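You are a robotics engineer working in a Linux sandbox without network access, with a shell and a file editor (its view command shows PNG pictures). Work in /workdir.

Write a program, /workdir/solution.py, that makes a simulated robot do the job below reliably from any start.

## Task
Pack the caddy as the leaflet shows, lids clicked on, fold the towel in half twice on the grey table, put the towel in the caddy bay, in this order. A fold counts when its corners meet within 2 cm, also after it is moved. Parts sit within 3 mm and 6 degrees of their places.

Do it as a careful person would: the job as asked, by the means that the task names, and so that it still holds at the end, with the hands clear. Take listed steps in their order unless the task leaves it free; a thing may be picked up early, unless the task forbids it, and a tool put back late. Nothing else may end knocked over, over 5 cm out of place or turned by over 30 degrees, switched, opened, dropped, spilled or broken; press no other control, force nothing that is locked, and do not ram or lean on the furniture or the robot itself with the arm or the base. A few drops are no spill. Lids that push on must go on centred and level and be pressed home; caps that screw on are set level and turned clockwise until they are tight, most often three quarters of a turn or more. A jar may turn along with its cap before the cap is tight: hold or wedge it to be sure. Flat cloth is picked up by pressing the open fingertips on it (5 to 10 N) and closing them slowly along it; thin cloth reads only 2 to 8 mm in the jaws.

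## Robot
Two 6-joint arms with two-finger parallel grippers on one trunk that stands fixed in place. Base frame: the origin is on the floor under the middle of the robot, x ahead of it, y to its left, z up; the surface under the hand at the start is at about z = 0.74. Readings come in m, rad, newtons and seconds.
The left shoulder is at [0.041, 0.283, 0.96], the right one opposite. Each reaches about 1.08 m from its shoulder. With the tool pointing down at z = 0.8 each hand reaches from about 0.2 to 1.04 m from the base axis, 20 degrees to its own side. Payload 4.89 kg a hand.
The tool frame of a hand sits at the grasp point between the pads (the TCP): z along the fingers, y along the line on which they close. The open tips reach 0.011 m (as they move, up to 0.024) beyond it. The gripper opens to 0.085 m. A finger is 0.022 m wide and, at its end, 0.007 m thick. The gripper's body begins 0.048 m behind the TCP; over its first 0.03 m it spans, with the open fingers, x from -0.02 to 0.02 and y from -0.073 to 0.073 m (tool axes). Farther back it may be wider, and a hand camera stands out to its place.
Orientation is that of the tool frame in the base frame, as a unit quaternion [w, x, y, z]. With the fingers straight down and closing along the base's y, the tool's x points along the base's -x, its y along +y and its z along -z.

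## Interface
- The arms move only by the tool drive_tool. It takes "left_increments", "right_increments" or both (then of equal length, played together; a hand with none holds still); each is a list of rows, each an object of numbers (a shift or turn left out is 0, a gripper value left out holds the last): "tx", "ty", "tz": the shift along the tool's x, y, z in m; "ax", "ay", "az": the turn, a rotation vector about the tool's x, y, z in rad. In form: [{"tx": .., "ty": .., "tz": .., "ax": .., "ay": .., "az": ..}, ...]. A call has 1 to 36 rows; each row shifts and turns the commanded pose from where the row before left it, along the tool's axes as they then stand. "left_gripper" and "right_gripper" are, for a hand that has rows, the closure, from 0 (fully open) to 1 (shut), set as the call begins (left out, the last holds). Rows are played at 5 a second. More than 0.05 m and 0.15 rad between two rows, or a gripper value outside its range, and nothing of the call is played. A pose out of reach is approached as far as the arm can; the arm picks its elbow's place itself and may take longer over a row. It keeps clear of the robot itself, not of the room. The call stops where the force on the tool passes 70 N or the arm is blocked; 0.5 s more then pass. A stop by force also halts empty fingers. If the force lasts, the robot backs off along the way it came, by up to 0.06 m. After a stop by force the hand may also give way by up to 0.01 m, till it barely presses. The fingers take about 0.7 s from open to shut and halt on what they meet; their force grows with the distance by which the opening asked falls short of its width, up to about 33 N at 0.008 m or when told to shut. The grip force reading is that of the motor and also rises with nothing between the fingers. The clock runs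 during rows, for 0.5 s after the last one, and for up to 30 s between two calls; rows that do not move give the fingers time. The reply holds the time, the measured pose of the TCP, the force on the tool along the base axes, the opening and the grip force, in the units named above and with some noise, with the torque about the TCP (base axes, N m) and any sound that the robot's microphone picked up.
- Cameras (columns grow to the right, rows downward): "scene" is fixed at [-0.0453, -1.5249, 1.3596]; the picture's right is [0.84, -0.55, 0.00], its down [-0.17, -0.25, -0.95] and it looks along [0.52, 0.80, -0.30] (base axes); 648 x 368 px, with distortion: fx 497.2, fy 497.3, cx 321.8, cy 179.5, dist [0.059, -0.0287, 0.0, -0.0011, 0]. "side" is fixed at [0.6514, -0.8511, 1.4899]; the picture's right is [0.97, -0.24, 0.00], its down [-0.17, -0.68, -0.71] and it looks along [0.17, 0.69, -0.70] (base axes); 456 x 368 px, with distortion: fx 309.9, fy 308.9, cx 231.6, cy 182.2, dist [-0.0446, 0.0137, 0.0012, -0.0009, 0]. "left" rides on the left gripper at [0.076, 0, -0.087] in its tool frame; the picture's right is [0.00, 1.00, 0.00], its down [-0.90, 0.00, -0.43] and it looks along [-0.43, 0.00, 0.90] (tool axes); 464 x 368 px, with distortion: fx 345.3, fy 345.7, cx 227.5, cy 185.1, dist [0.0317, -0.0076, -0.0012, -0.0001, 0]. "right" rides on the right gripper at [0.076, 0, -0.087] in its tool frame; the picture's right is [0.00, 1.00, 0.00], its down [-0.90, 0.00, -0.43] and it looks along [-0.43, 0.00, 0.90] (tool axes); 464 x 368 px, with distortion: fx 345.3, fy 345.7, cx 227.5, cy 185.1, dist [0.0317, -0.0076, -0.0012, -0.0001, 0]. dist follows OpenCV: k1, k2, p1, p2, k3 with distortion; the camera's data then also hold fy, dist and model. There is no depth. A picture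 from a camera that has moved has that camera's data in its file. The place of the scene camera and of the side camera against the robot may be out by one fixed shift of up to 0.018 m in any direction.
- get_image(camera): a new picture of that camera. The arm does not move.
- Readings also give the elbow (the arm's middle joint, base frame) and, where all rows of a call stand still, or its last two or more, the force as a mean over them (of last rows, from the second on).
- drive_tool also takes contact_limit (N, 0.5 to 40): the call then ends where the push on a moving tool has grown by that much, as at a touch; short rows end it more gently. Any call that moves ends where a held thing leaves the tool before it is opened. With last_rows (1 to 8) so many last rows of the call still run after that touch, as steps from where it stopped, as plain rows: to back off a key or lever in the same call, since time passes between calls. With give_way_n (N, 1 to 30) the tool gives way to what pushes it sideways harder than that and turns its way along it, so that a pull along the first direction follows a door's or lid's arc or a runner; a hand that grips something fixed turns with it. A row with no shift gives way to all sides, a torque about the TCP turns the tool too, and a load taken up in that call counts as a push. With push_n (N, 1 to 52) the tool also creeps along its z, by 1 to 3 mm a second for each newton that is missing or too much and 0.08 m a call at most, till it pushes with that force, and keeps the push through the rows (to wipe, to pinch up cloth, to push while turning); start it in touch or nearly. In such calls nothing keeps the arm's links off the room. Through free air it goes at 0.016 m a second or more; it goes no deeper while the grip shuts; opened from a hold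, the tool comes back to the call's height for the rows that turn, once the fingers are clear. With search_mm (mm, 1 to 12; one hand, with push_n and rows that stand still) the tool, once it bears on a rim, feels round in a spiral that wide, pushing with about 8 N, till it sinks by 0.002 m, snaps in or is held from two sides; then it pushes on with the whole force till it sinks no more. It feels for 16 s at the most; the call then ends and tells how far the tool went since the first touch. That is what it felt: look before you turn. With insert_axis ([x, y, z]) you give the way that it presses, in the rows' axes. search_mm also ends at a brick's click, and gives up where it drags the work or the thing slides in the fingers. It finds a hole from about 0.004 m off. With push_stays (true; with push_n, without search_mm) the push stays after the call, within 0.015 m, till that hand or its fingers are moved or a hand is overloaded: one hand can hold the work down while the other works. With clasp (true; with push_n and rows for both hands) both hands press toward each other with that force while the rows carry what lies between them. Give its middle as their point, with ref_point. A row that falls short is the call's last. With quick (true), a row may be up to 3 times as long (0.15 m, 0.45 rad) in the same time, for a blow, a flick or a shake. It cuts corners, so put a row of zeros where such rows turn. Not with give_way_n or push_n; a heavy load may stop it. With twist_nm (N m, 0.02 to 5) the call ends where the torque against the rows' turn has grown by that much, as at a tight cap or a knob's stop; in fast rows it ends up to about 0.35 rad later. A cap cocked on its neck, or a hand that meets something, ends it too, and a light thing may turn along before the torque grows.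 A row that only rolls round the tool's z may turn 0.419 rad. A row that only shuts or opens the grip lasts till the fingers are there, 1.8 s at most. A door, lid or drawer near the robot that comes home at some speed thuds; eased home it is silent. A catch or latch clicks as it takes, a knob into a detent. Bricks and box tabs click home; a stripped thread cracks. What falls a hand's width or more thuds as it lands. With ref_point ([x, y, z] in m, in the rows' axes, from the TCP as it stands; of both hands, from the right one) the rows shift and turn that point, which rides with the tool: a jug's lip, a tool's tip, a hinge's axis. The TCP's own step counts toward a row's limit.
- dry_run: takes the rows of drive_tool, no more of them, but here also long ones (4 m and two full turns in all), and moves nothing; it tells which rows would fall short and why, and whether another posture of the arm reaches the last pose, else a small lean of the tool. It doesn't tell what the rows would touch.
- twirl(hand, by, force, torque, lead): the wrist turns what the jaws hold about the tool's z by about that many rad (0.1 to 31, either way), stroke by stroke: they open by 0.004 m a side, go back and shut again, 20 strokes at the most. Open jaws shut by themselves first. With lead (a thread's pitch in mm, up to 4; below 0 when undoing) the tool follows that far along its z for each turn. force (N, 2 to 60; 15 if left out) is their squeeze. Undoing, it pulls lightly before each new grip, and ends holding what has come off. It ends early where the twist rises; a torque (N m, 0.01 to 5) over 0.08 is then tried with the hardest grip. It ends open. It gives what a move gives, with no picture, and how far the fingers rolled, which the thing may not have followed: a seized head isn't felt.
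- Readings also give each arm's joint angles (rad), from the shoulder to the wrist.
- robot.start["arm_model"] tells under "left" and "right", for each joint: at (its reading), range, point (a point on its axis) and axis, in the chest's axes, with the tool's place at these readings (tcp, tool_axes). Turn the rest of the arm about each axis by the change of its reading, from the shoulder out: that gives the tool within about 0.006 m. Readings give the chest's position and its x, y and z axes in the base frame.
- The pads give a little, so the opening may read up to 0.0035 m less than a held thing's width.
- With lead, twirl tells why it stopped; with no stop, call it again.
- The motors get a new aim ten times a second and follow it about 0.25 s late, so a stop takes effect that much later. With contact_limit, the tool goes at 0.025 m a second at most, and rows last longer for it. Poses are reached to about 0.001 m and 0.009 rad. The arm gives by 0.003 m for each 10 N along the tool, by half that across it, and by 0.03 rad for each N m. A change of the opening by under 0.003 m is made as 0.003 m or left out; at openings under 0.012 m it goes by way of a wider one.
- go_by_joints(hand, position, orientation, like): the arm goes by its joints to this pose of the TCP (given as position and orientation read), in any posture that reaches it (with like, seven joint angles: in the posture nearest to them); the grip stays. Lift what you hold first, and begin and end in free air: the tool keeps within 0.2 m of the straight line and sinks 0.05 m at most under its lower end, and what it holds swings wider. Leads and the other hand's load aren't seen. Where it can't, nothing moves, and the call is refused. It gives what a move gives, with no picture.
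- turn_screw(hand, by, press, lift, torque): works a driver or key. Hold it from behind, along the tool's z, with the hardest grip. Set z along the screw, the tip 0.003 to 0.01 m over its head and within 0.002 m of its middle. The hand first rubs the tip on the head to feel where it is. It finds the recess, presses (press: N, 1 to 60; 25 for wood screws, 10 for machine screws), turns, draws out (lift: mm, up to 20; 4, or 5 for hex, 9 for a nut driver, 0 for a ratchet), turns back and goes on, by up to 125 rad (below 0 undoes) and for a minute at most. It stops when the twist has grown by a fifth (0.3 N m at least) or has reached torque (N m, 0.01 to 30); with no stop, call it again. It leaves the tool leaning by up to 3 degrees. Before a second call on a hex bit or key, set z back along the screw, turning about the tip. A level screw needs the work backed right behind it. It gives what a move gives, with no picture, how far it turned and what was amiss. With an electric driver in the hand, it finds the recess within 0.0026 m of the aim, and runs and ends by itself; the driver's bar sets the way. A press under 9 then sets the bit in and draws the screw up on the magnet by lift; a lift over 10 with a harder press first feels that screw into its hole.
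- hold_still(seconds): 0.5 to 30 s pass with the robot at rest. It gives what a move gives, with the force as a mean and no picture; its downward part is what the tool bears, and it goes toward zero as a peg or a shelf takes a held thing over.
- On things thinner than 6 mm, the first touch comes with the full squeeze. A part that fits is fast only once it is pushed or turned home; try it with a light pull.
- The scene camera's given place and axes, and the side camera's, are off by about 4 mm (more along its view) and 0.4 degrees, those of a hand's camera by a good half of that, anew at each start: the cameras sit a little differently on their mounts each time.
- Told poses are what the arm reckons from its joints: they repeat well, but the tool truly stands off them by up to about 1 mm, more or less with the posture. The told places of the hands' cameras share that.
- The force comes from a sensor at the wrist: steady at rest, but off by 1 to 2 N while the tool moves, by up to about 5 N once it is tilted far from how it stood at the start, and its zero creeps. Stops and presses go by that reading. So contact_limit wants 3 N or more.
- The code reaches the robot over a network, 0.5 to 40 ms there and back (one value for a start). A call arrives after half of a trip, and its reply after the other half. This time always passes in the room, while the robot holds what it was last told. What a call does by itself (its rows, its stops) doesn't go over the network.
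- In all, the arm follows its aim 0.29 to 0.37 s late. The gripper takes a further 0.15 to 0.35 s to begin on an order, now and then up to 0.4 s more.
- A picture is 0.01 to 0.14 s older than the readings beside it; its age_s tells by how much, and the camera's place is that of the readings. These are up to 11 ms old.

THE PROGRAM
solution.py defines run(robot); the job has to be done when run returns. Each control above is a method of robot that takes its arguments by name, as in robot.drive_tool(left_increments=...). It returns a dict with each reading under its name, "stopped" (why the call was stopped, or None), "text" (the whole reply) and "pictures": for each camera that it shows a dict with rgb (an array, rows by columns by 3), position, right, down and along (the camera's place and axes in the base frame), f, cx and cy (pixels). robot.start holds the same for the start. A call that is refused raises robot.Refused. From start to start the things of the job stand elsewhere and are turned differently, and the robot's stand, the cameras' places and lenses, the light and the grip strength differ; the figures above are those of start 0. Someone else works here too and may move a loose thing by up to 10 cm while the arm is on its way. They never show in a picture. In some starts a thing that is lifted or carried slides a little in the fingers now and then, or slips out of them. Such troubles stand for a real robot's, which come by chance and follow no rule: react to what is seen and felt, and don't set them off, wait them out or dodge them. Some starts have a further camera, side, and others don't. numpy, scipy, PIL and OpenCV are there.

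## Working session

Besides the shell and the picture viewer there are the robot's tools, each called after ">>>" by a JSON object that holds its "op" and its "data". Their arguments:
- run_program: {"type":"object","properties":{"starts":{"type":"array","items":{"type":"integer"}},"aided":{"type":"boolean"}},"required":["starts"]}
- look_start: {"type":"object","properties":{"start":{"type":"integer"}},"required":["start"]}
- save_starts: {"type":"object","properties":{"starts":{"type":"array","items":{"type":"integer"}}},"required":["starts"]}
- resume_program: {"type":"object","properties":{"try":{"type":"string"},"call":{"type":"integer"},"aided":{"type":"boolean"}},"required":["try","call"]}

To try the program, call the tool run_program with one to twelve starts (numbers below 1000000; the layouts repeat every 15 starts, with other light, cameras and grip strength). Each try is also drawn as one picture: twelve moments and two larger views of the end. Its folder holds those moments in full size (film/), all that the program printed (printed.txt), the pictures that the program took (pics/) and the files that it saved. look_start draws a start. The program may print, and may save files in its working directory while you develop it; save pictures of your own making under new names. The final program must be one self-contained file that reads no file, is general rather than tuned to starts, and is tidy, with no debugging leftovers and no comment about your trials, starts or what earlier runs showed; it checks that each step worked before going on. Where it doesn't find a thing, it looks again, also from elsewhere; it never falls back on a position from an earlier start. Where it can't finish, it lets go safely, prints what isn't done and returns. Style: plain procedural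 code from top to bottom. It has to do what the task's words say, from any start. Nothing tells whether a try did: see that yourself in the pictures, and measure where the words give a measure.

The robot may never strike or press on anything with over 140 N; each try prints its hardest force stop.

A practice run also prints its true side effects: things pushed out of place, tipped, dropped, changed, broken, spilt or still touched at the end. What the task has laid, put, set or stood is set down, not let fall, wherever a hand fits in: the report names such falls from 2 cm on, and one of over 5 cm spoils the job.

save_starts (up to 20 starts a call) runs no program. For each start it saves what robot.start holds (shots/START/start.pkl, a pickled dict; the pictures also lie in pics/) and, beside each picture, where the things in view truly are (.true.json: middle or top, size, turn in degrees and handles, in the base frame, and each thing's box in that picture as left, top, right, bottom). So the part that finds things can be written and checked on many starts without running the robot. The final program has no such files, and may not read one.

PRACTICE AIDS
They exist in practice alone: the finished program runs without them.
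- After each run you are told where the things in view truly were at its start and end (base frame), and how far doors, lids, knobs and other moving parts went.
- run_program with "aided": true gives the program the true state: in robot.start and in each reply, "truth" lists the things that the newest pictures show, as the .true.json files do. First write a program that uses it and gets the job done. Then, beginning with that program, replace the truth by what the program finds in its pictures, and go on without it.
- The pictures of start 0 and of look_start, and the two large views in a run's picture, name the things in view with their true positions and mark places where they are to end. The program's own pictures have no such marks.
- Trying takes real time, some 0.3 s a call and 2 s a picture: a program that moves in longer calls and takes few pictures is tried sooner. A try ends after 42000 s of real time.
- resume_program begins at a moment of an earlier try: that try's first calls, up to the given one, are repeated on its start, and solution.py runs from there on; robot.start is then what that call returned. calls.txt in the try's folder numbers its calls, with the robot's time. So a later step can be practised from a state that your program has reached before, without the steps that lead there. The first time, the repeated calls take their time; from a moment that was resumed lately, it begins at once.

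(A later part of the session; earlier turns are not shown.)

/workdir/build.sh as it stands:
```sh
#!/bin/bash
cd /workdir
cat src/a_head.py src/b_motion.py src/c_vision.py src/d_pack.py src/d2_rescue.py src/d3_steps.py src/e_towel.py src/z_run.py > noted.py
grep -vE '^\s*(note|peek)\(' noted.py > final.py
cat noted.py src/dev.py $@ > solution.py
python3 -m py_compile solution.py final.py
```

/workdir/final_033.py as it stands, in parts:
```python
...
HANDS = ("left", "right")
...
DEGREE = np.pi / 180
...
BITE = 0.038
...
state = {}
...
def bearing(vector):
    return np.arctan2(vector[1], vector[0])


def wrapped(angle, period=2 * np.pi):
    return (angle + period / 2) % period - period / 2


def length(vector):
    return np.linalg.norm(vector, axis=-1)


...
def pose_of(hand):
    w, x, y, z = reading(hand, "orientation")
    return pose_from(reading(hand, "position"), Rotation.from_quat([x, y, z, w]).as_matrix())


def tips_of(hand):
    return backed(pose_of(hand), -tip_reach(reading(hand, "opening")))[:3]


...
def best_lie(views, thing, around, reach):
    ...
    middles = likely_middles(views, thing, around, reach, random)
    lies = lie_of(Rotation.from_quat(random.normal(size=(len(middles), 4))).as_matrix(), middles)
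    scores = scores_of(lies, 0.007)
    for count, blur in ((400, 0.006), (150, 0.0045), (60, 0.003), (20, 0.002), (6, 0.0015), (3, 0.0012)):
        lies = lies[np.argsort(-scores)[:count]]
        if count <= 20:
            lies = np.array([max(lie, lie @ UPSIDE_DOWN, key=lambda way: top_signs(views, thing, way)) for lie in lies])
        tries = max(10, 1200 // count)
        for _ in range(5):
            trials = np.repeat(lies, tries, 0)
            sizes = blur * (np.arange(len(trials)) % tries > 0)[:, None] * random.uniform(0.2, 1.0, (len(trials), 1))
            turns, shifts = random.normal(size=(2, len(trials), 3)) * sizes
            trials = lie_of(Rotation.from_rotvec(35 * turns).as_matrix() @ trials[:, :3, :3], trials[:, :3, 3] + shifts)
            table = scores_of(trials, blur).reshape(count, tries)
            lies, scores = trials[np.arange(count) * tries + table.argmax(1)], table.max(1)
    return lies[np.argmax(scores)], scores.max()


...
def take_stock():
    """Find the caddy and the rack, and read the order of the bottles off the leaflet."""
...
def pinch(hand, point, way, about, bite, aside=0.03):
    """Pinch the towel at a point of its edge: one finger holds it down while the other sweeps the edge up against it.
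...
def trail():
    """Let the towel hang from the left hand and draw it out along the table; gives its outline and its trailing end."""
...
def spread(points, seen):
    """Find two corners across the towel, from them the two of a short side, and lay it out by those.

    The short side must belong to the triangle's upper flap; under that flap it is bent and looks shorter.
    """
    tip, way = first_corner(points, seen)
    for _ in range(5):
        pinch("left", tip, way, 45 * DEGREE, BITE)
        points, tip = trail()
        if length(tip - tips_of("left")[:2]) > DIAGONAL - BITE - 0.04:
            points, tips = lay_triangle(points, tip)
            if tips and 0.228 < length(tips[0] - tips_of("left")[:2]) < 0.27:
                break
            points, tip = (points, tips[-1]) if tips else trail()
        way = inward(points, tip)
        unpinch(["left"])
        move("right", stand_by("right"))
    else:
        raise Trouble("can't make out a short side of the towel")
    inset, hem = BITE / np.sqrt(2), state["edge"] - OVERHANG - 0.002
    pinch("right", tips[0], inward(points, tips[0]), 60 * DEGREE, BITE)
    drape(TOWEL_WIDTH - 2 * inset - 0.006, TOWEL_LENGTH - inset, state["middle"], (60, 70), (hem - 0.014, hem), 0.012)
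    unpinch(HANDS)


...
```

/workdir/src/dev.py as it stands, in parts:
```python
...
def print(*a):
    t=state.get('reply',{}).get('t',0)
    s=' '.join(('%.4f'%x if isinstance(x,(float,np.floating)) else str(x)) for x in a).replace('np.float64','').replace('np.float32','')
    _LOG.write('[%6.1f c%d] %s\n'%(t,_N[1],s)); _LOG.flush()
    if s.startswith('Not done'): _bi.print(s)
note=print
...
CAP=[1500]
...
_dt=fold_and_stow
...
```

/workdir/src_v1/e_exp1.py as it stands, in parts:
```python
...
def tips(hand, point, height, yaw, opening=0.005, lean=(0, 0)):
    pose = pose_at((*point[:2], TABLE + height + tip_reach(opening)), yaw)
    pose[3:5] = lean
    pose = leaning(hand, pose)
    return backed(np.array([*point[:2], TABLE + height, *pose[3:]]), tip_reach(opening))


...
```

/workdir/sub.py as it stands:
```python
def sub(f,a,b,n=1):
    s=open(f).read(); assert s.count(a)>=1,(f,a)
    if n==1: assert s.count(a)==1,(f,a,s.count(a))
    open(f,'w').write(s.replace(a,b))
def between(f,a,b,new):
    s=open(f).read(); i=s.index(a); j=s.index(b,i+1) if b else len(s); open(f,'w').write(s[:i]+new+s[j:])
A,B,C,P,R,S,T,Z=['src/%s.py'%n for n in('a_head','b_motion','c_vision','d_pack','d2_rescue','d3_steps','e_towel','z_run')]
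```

```bash
cd /workdir && ls -la src/ && grep -l FORCED src/*.py && cat $(grep -l FORCED src/*.py | tail -1); grep -B6 -A2 "fell short" runs/025_start120/log.txt | cut -c1-260 | head -40; cat src/b_motion.py
```

```text
total 208
drwxr-xr-x  2 agent agent  4096 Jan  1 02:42 .
drwxr-xr-x 17 agent agent  4096 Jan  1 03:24 ..
-rw-r--r--  1 agent agent  7634 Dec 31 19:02 a_head.py
-rw-r--r--  1 agent agent  4370 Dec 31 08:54 b_motion.py
-rw-r--r--  1 agent agent 27032 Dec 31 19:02 c_vision.py
-rw-r--r--  1 agent agent 18473 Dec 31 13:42 d2_rescue.py
-rw-r--r--  1 agent agent  3924 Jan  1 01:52 d3_steps.py
-rw-r--r--  1 agent agent 31026 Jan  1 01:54 d_pack.py
-rw-r--r--  1 agent agent  3661 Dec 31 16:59 dev.py
-rw-r--r--  1 agent agent 23995 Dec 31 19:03 e_towel.py
-rw-r--r--  1 agent agent  1127 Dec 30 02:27 x1.py
-rw-r--r--  1 agent agent   737 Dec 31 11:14 x10.py
-rw-r--r--  1 agent agent  3540 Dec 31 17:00 x11.py
-rw-r--r--  1 agent agent   969 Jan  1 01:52 x12.py
-rw-r--r--  1 agent agent  1390 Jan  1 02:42 x13.py
-rw-r--r--  1 agent agent  1121 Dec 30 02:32 x2.py
-rw-r--r--  1 agent agent  4388 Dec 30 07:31 x3.py
-rw-r--r--  1 agent agent  2454 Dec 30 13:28 x4.py
-rw-r--r--  1 agent agent   622 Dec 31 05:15 x5.py
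-rw-r--r--  1 agent agent  4364 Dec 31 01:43 x6.py
-rw-r--r--  1 agent agent  2317 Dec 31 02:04 x7.py
-rw-r--r--  1 agent agent  1963 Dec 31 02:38 x8.py
-rw-r--r--  1 agent agent  1026 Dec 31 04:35 x9.py
-rw-r--r--  1 agent agent  3212 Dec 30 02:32 x_base.py
-rw-r--r--  1 agent agent  1121 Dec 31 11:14 x_st.py
-rw-r--r--  1 agent agent  1116 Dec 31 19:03 z_run.py
src/x11.py

CYCLE=[0]; FORCE=[False]
_ff,_oc,_lo=first_fold,overhanging_corners,lies_open
def lies_open(*a):
    r=_lo(*a)
    if FORCE[0]: FORCE[0]=False; return False
    return r
def overhanging_corners():
    corners=_oc()
    if CYCLE[0]==0:
        CYCLE[0]=1
        take_hem({hand: corners[hand] - (0.0, SIDE[hand] * HEM_INSET) for hand in HANDS}, ROLLS, 0.065)
        leave_hem(HANDS); FORCE[0]=True
        raise Trouble('FORCED open')
    return corners
def first_fold():
    _ff()
    if CYCLE[0]==1: CYCLE[0]=2; raise Trouble('FORCED folded')

def btruth(tag,colour):
    _N[1]+=1; r=state['robot'].r.get_image(camera='scene')
    c=compartment(colour); o=[]
    for n in('sports bottle','bottle lid'):
        t=min((x for x in r['truth'] if x['name']==n),key=lambda x:length(np.array(x['centre'][:2])-c[:2]),default=None)
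        o.append(None if t is None else (np.round(1000*relative(c,np.array(t['centre'][:2])),1).tolist(),t['centre'][2],t['tilt'],t['yaw']))
    print('BT',tag,o,'tips',np.round(1000*relative(c,tips_of('right')),1).tolist(),round(1000*(tips_of('right')[2]-TABLE),1),'F',reading('right','force').tolist(),'M',reading('right','moment').tolist(),'op',float(reading('right','opening')),float(reading('right','gripper_force')))
def trial(colour,off,aim,z,width,squeeze,lift,limit):
    yaw=state['caddy'][2]-np.pi/2
    def at(o,up=0.0): return tips_at((*compartment(colour,o)[:2],CADDY_FLOOR+z+up),yaw,0.0,width)
    move('right',at(off,0.197-z),opening=width+0.015)
    move('right',at(off,0.035)); feel('right',at(off),5.0,0.005); settle('right',at(off))
    set_jaws('right',width-squeeze); btruth('gripped',colour)
    move('right',raised(pose_of('right'),lift),at(aim,lift),rest=1); settle('right',at(aim,lift)); btruth('moved',colour)
    if limit: feel('right',at(aim,-0.004),limit,0.002)
    else: move('right',at(aim),rest=1)
    btruth('down',colour)
    set_jaws('right',width+0.015); btruth('let go',colour)
    move('right',at(aim,0.172-z),rest=1)
def bottle_tests():
    cs=['yellow','orange']
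    for c in cs: locate([('bottle',c)]); attempt(stow_next,[('bottle',c)])
    for c in cs: attempt(stow_next,[('lid',c)])
    V={'A':(0.127,0.047,0.008,0.0015,4.0),'B':(0.127,0.047,0.008,0.005,4.0),'C':(0.101,0.056,0.008,0.0025,4.0),'D':(0.127,0.047,0.003,0.0025,4.0),'E':(0.127,0.047,0.008,0.0025,0)}
    rng=np.random.default_rng(1); CAP[0]=860
    view=view_from(above_caddy()); track_caddy(view); offs={c:bottle_offset(view,c) for c in cs}
    for rep in range(6):
        for k,v in V.items():
            aims={c:np.array([rng.choice([-0.001,0.001]),0.0]) for c in cs}
            for c in cs:
                print('TRIAL',k,c); trial(c,offs[c],aims[c],*v)
            view=view_from(above_caddy()); track_caddy(view); new={c:bottle_offset(view,c) for c in cs}
            for c in cs: print('RESULT',k,c,'from',np.round(1000*offs[c],1),'aim',1000*aims[c],'err',np.round(1000*(new[c]-aims[c]),1))
            offs=new
def _run(robot):
    state.clear()
    state.update(robot=robot, reply=robot.start, heard="", white={}, mount={hand: np.zeros(6) for hand in HANDS},
                 racked=[], failed=[], filled=[], fallen={}, loose={}, stowed=set(), mouth={}, towel=[], held=None,
                 pinching=set())
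    try:
        take_stock()
        if min(length((state['caddy']-p)*(1,1,0.3)) for p in([0.7397,-0.3091,-0.0014],[0.7151,-0.4971,0.0138]))<0.005: bottle_tests()
        else: print('PACKED'); CAP[0]=860; _dt()
    except Trouble as t: print('STOPPED',t)
    except SystemExit: pass
[ 101.6 c72] holding [('right', array(0.004), array([-0.2, -1.5,  4.3])), ('left', array(0.0048), array([-0.7, -0.6,  0.6]))]
[ 102.9 c73] holding [('right', array(0.004), array([ 0.3,  0. , -0.2])), ('left', array(0.0048), array([ 0. ,  0. , -0.7]))]
[ 107.5 c74] holding [('right', array(0.004), array([ 0.6, -0.3, -0.4])), ('left', array(0.0048), array([-0.1, -0.1, -0.2]))]
[ 107.5 c75] PEEK hang2 [[541, 138, -105], [519, -130, -95], [514, -87, 290], [514, 128, 288]] d [269, 455, 394, 387, 462, 215] open 0.1000 top 303 tips [[515, 127, 286], [514, -86, 289]]
[ 112.6 c76] holding [('right', array(0.004), array([-3. , -0.7, 39.4])), ('left', array(0.0048), array([-0.5, -0.7,  0.6]))]
[ 112.6 c77] PEEK draped [[580, 166, -1], [573, -110, -7], [955, -94, 37], [945, 128, 13]] d [276, 458, 367, 385, 442, 224] open 0.8900 top 51 tips [[946, 126, 11], [955, -93, 36]]
[ 116.5 c79] Trying again: the right hand fell short of its goal
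[ 123.4 c85] PEEK survey [[580, 166, -1], [573, -110, -7], [971, -111, 29], [957, 142, 17]] d [276, 480, 378, 400, 460, 254] open 0.9100 top 46 tips []
[ 123.4 c85] near corners [0.5773 0.1667] [ 0.573  -0.1057] 0.2724 area 0.9879
--
[ 254.4 c164] holding [('right', array(0.004), array([-0.4,  1.7,  5.8])), ('left', array(0.004), array([-0.2, -0.4,  0.6]))]
[ 255.7 c165] holding [('right', array(0.0036), array([-0.1,  0. , -0.3])), ('left', array(0.004), array([-0.2, -0.2, -0.4]))]
[ 260.3 c166] holding [('right', array(0.0036), array([0.4, 0.1, 0.2])), ('left', array(0.004), array([ 0.2, -0.4,  0.3]))]
[ 260.3 c167] PEEK hang2 [[516, 132, 286], [517, -91, 296], [478, -160, -72], [505, 110, -100]] d [223, 464, 387, 376, 444, 273] open 0.1000 top 299 tips [[515, 127, 287], [516, -88, 287]]
[ 264.6 c168] holding [('right', array(0.0032), array([-3.2, -0.8, 36.8])), ('left', array(0.004), array([-0.6, -0.8,  1.4]))]
[ 264.6 c169] PEEK draped [[948, 130, 14], [954, -96, 46], [587, -158, 1], [573, 115, -15]] d [228, 462, 376, 375, 440, 274] open 0.9100 top 51 tips [[947, 126, 15], [955, -93, 37]]
[ 269.3 c171] Trying again: the right hand fell short of its goal
[ 276.4 c177] PEEK survey [[933, 144, 8], [974, -101, 41], [587, -158, 1], [574, 115, -16]] d [251, 459, 361, 393, 458, 274] open 0.9100 top 45 tips []
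[ 276.4 c177] near corners [0.572 0.116] [ 0.5867 -0.155 ] 0.2714 area 0.9681
[ 276.4 c177] heap corners [(array([ 0.586 , -0.1572]), 98, (0.18), (0.48)), (array([0.5664, 0.117 ]), 101, (0.36), (0.66)), (array([0.954, 0.15 ]), 67, (0.45), (1.26)), (array([0.9843, 0.1005]), 17, (1.01), (2.27)), (array([ 1.011 , -0.0827]), 110, (0.86), (2
[ 286.0 c180] dragged [ 0.586  -0.1572] 0.0535
[ 290.5 c181] Trying again: the left hand fell short of its goal
[ 296.9 c187] PEEK survey [[933, 144, 8], [975, -101, 41], [616, -143, 3], [576, 82, -4]] d [251, 428, 363, 363, 441, 229] open 0.8300 top 44 tips []
[ 296.9 c187] near corners [0.576  0.0867] [ 0.617 -0.142] 0.2323 area 0.8841
--
[ 438.0 c272] holding [('right', array(0.0044), array([-1.2, -0.2,  5.8])), ('left', array(0.0023), array([-0.4, -0.3,  0.4]))]
[ 439.3 c273] holding [('right', array(0.0044), array([ 0.1, -0.7, -1.1])), ('left', array(0.0023), array([ 0.5, -0.9, -0.5]))]
[ 443.9 c274] holding [('right', array(0.0044), array([ 0.1, -0.1,  0.4])), ('left', array(0.0023), array([ 0.3, -0.1,  0. ]))]
[ 443.9 c275] PEEK hang2 [[514, -84, 288], [514, 131, 301], [521, 138, -110], [501, -133, -91]] d [215, 456, 382, 411, 473, 272] open 0.1100 top 301 tips [[513, 128, 286], [514, -85, 288]]
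[ 448.9 c276] holding [('right', array(0.004), array([-2.1, -2.3, 37.2])), ('left', array(0.0023), array([-0.4, -0.4,  2.1]))]
[ 448.9 c277] PEEK draped [[956, -96, 37], [946, 129, 29], [571, 145, -14], [571, -126, 4]] d [225, 457, 388, 378, 454, 272] open 0.9100 top 46 tips [[947, 127, 13], [956, -97, 36]]
[ 452.7 c279] Trying again: the right hand fell short of its goal
[ 459.9 c285] PEEK survey [[977, -115, 18], [973, 136, 17], [572, 145, -15], [571, -126, 4]] d [251, 482, 406, 402, 480, 272] open 0.9400 top 31 tips []
[ 459.9 c285] heap corners [(array([ 0.571 , -0.1267]), 98, (0.22), (0.52)), (array([0.5688, 0.1449]), 93, (0.16), (0.96)), (array([0.9836, 0.1457]), 85, (0.26), (1.52)), (array([ 0.9849, -0.1152]), 117, (0.69), (1.96)), (array([0.9934, 0.0948]), 21, (0.84), (
[ 469.7 c288] dragged [ 0.571  -0.1267] 0.0685
[ 474.5 c289] Trying again: the left hand fell short of its goal
[ 476.0 c290] Trying again: the left hand fell short of its goal
[ 476.9 c291] Trying again: the left hand fell short of its goal
[ 477.7 c292] Trying again: the left hand fell short of its goal
[ 477.7 c292] STOPPED gave up on the towel after several tries
# ---------------------------------------------------------------- moving

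def reading(hand, name):
    return np.array(state["reply"][f"{hand}_{name}"], float)


def pose_of(hand):
    w, x, y, z = reading(hand, "orientation")
    return pose_from(reading(hand, "position"), Rotation.from_quat([x, y, z, w]).as_matrix())


def tips_of(hand):
    return backed(pose_of(hand), -tip_reach(reading(hand, "opening")))[:3]


def row_between(first, second):
    axes = tool_axes(first)
    turn = Rotation.from_matrix(axes.T @ tool_axes(second)).as_rotvec()
    values = [*(axes.T @ (second[:3] - first[:3])), *turn]
    return {name: float(value) for name, value in zip(("tx", "ty", "tz", "ax", "ay", "az"), values)}


def note_slip():
    """Keep in mind where the held thing was lost, and break the step off."""
    held, state["held"] = state["held"], None
    if held["thing"] not in state["stowed"]:
        state["loose"].pop(held["thing"], None)
        state["fallen"][held["thing"]] = tips_of(held["hand"])
    raise Trouble(f"the {name_of(held['thing'])} slipped out of the fingers")


def drive(rows, openings, **options):
    """Play rows for one hand or both; True if they all ran."""
    for hand, opening in openings.items():
        options[hand + "_gripper"] = float(np.clip(1 - opening / FULL_OPENING, 0.0, 1.0))
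    for first in range(0, len(next(iter(rows.values()))), 36):
        part = {hand + "_increments": rows[hand][first:first + 36] for hand in rows}
        try:
            state["reply"] = state["robot"].drive_tool(**part, **options)
        except state["robot"].Refused as refusal:
            raise Trouble(f"a move was refused: {refusal}") from None
        state["heard"] += " ".join(line for line in state["reply"]["text"].splitlines() if line.startswith("heard"))
        if state["held"] and "left the tool" in str(state["reply"]["stopped"]):
            note_slip()
        if state["reply"]["stopped"]:
            return False
    return True


def follow(paths, step=0.045, rest=0, openings=None, **options):
    """Take each hand through its poses, in step with the other; True if nothing stopped them."""
    now = {hand: pose_of(hand) for hand in paths}
    rows = {hand: [] for hand in paths}
    for goals in zip(*paths.values()):
        changes = {hand: goal - now[hand] for hand, goal in zip(paths, goals)}
        count = 1
        for goal, change in zip(goals, changes.values()):
            lean = max(length(goal[3:5]), length((goal - change)[3:5]))
            turn = np.hypot(length(change[3:5]), change[5]) * (1 + 0.12 * lean)
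            count = max(count, int(np.ceil(max(length(change[:3]) / step, turn / 0.135))))
        for hand, change in changes.items():
            poses = [now[hand] + change * k / count for k in range(count + 1)]
            rows[hand] += [row_between(a, b) for a, b in zip(poses, poses[1:])]
            now[hand] = poses[-1]
    rows = {hand: rows[hand] + [{"tx": 0.0}] * rest for hand in rows}
    return drive(rows, openings or {}, **options)


def move_hands(paths, **options):
    """Go through free air and make sure that the hands got there."""
    while not follow(paths, **options):
        if "left the tool" not in state["reply"]["stopped"]:
            raise Trouble("a move was stopped: " + state["reply"]["stopped"])
    for hand, path in paths.items():
        if length(pose_of(hand)[:3] - path[-1][:3]) > 0.02:
            raise Trouble(f"the {hand} hand fell short of its goal")


def move(hand, *poses, opening=None, **options):
    move_hands({hand: poses}, openings={} if opening is None else {hand: opening}, **options)


def settle(hand, pose):
    """Take out what is left between the hand and a pose close by."""
    for _ in range(3):
        if length(pose_of(hand)[:2] - pose[:2]) < 0.00025:
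            break
        move(hand, pose, rest=1)


def feel(hand, pose, limit=5.0, step=0.004):
    """Go slowly toward a pose; True if the hand met something on the way."""
    return not follow({hand: [pose]}, step=step, contact_limit=limit)


def wait(hands, count, opening=None, **options):
    openings = {} if opening is None else {hand: opening for hand in hands}
    return drive({hand: [{"tx": 0.0}] * count for hand in hands}, openings, **options)


def set_jaws(hand, opening):
    wait([hand], 1, opening)
    return float(reading(hand, "opening"))
```

```bash
cd /workdir
python3 - <<'E'
from sub import *
sub(T,'''    for _ in range(5):
        pinch("left", tip, way, 45 * DEGREE, BITE)
        points, tip = trail()
''','''    for turn in range(6):
        yaw = wrapped(bearing(way) - np.pi / 2)
        overturned = abs(yaw) < 145 * DEGREE and (turn > 0 or state["variant"])
        note("round", turn, round(yaw / DEGREE), overturned)
        pinch("left", tip, way, yaw if overturned else 45 * DEGREE, BITE)
        overturned = abs(wrapped(pose_of("left")[5] - yaw)) < 1.0
        points, tip = trail()
''')
sub(T,'''            if tips and 0.228 < length(tips[0] - tips_of("left")[:2]) < 0.27:
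                break
            points, tip = (points, tips[-1]) if tips else trail()
''','''            if tips and 0.228 < length(tips[0] - tips_of("left")[:2]) < 0.27 and (overturned or turn > 2):
                break
            points, tip = (points, tips[0]) if tips else trail()
''')
E
cat > src/x14.py <<'E'

def _run(robot):
    state.clear()
    state.update(robot=robot, reply=robot.start, heard="", white={}, mount={hand: np.zeros(6) for hand in HANDS},
                 racked=[], failed=[], filled=[], fallen={}, loose={}, stowed=set(), mouth={}, towel=[], held=None,
                 pinching=set())
    state['variant']=int(robot.start['pictures']['left']['rgb'].astype(int).sum())%2
    try:
        take_stock()
        print('PACKED variant',state['variant']); CAP[0]=560; _dt()
    except Trouble as t: print('STOPPED',t)
    except SystemExit: pass
E
./build.sh src/x14.py
```

```text
(no output)
```

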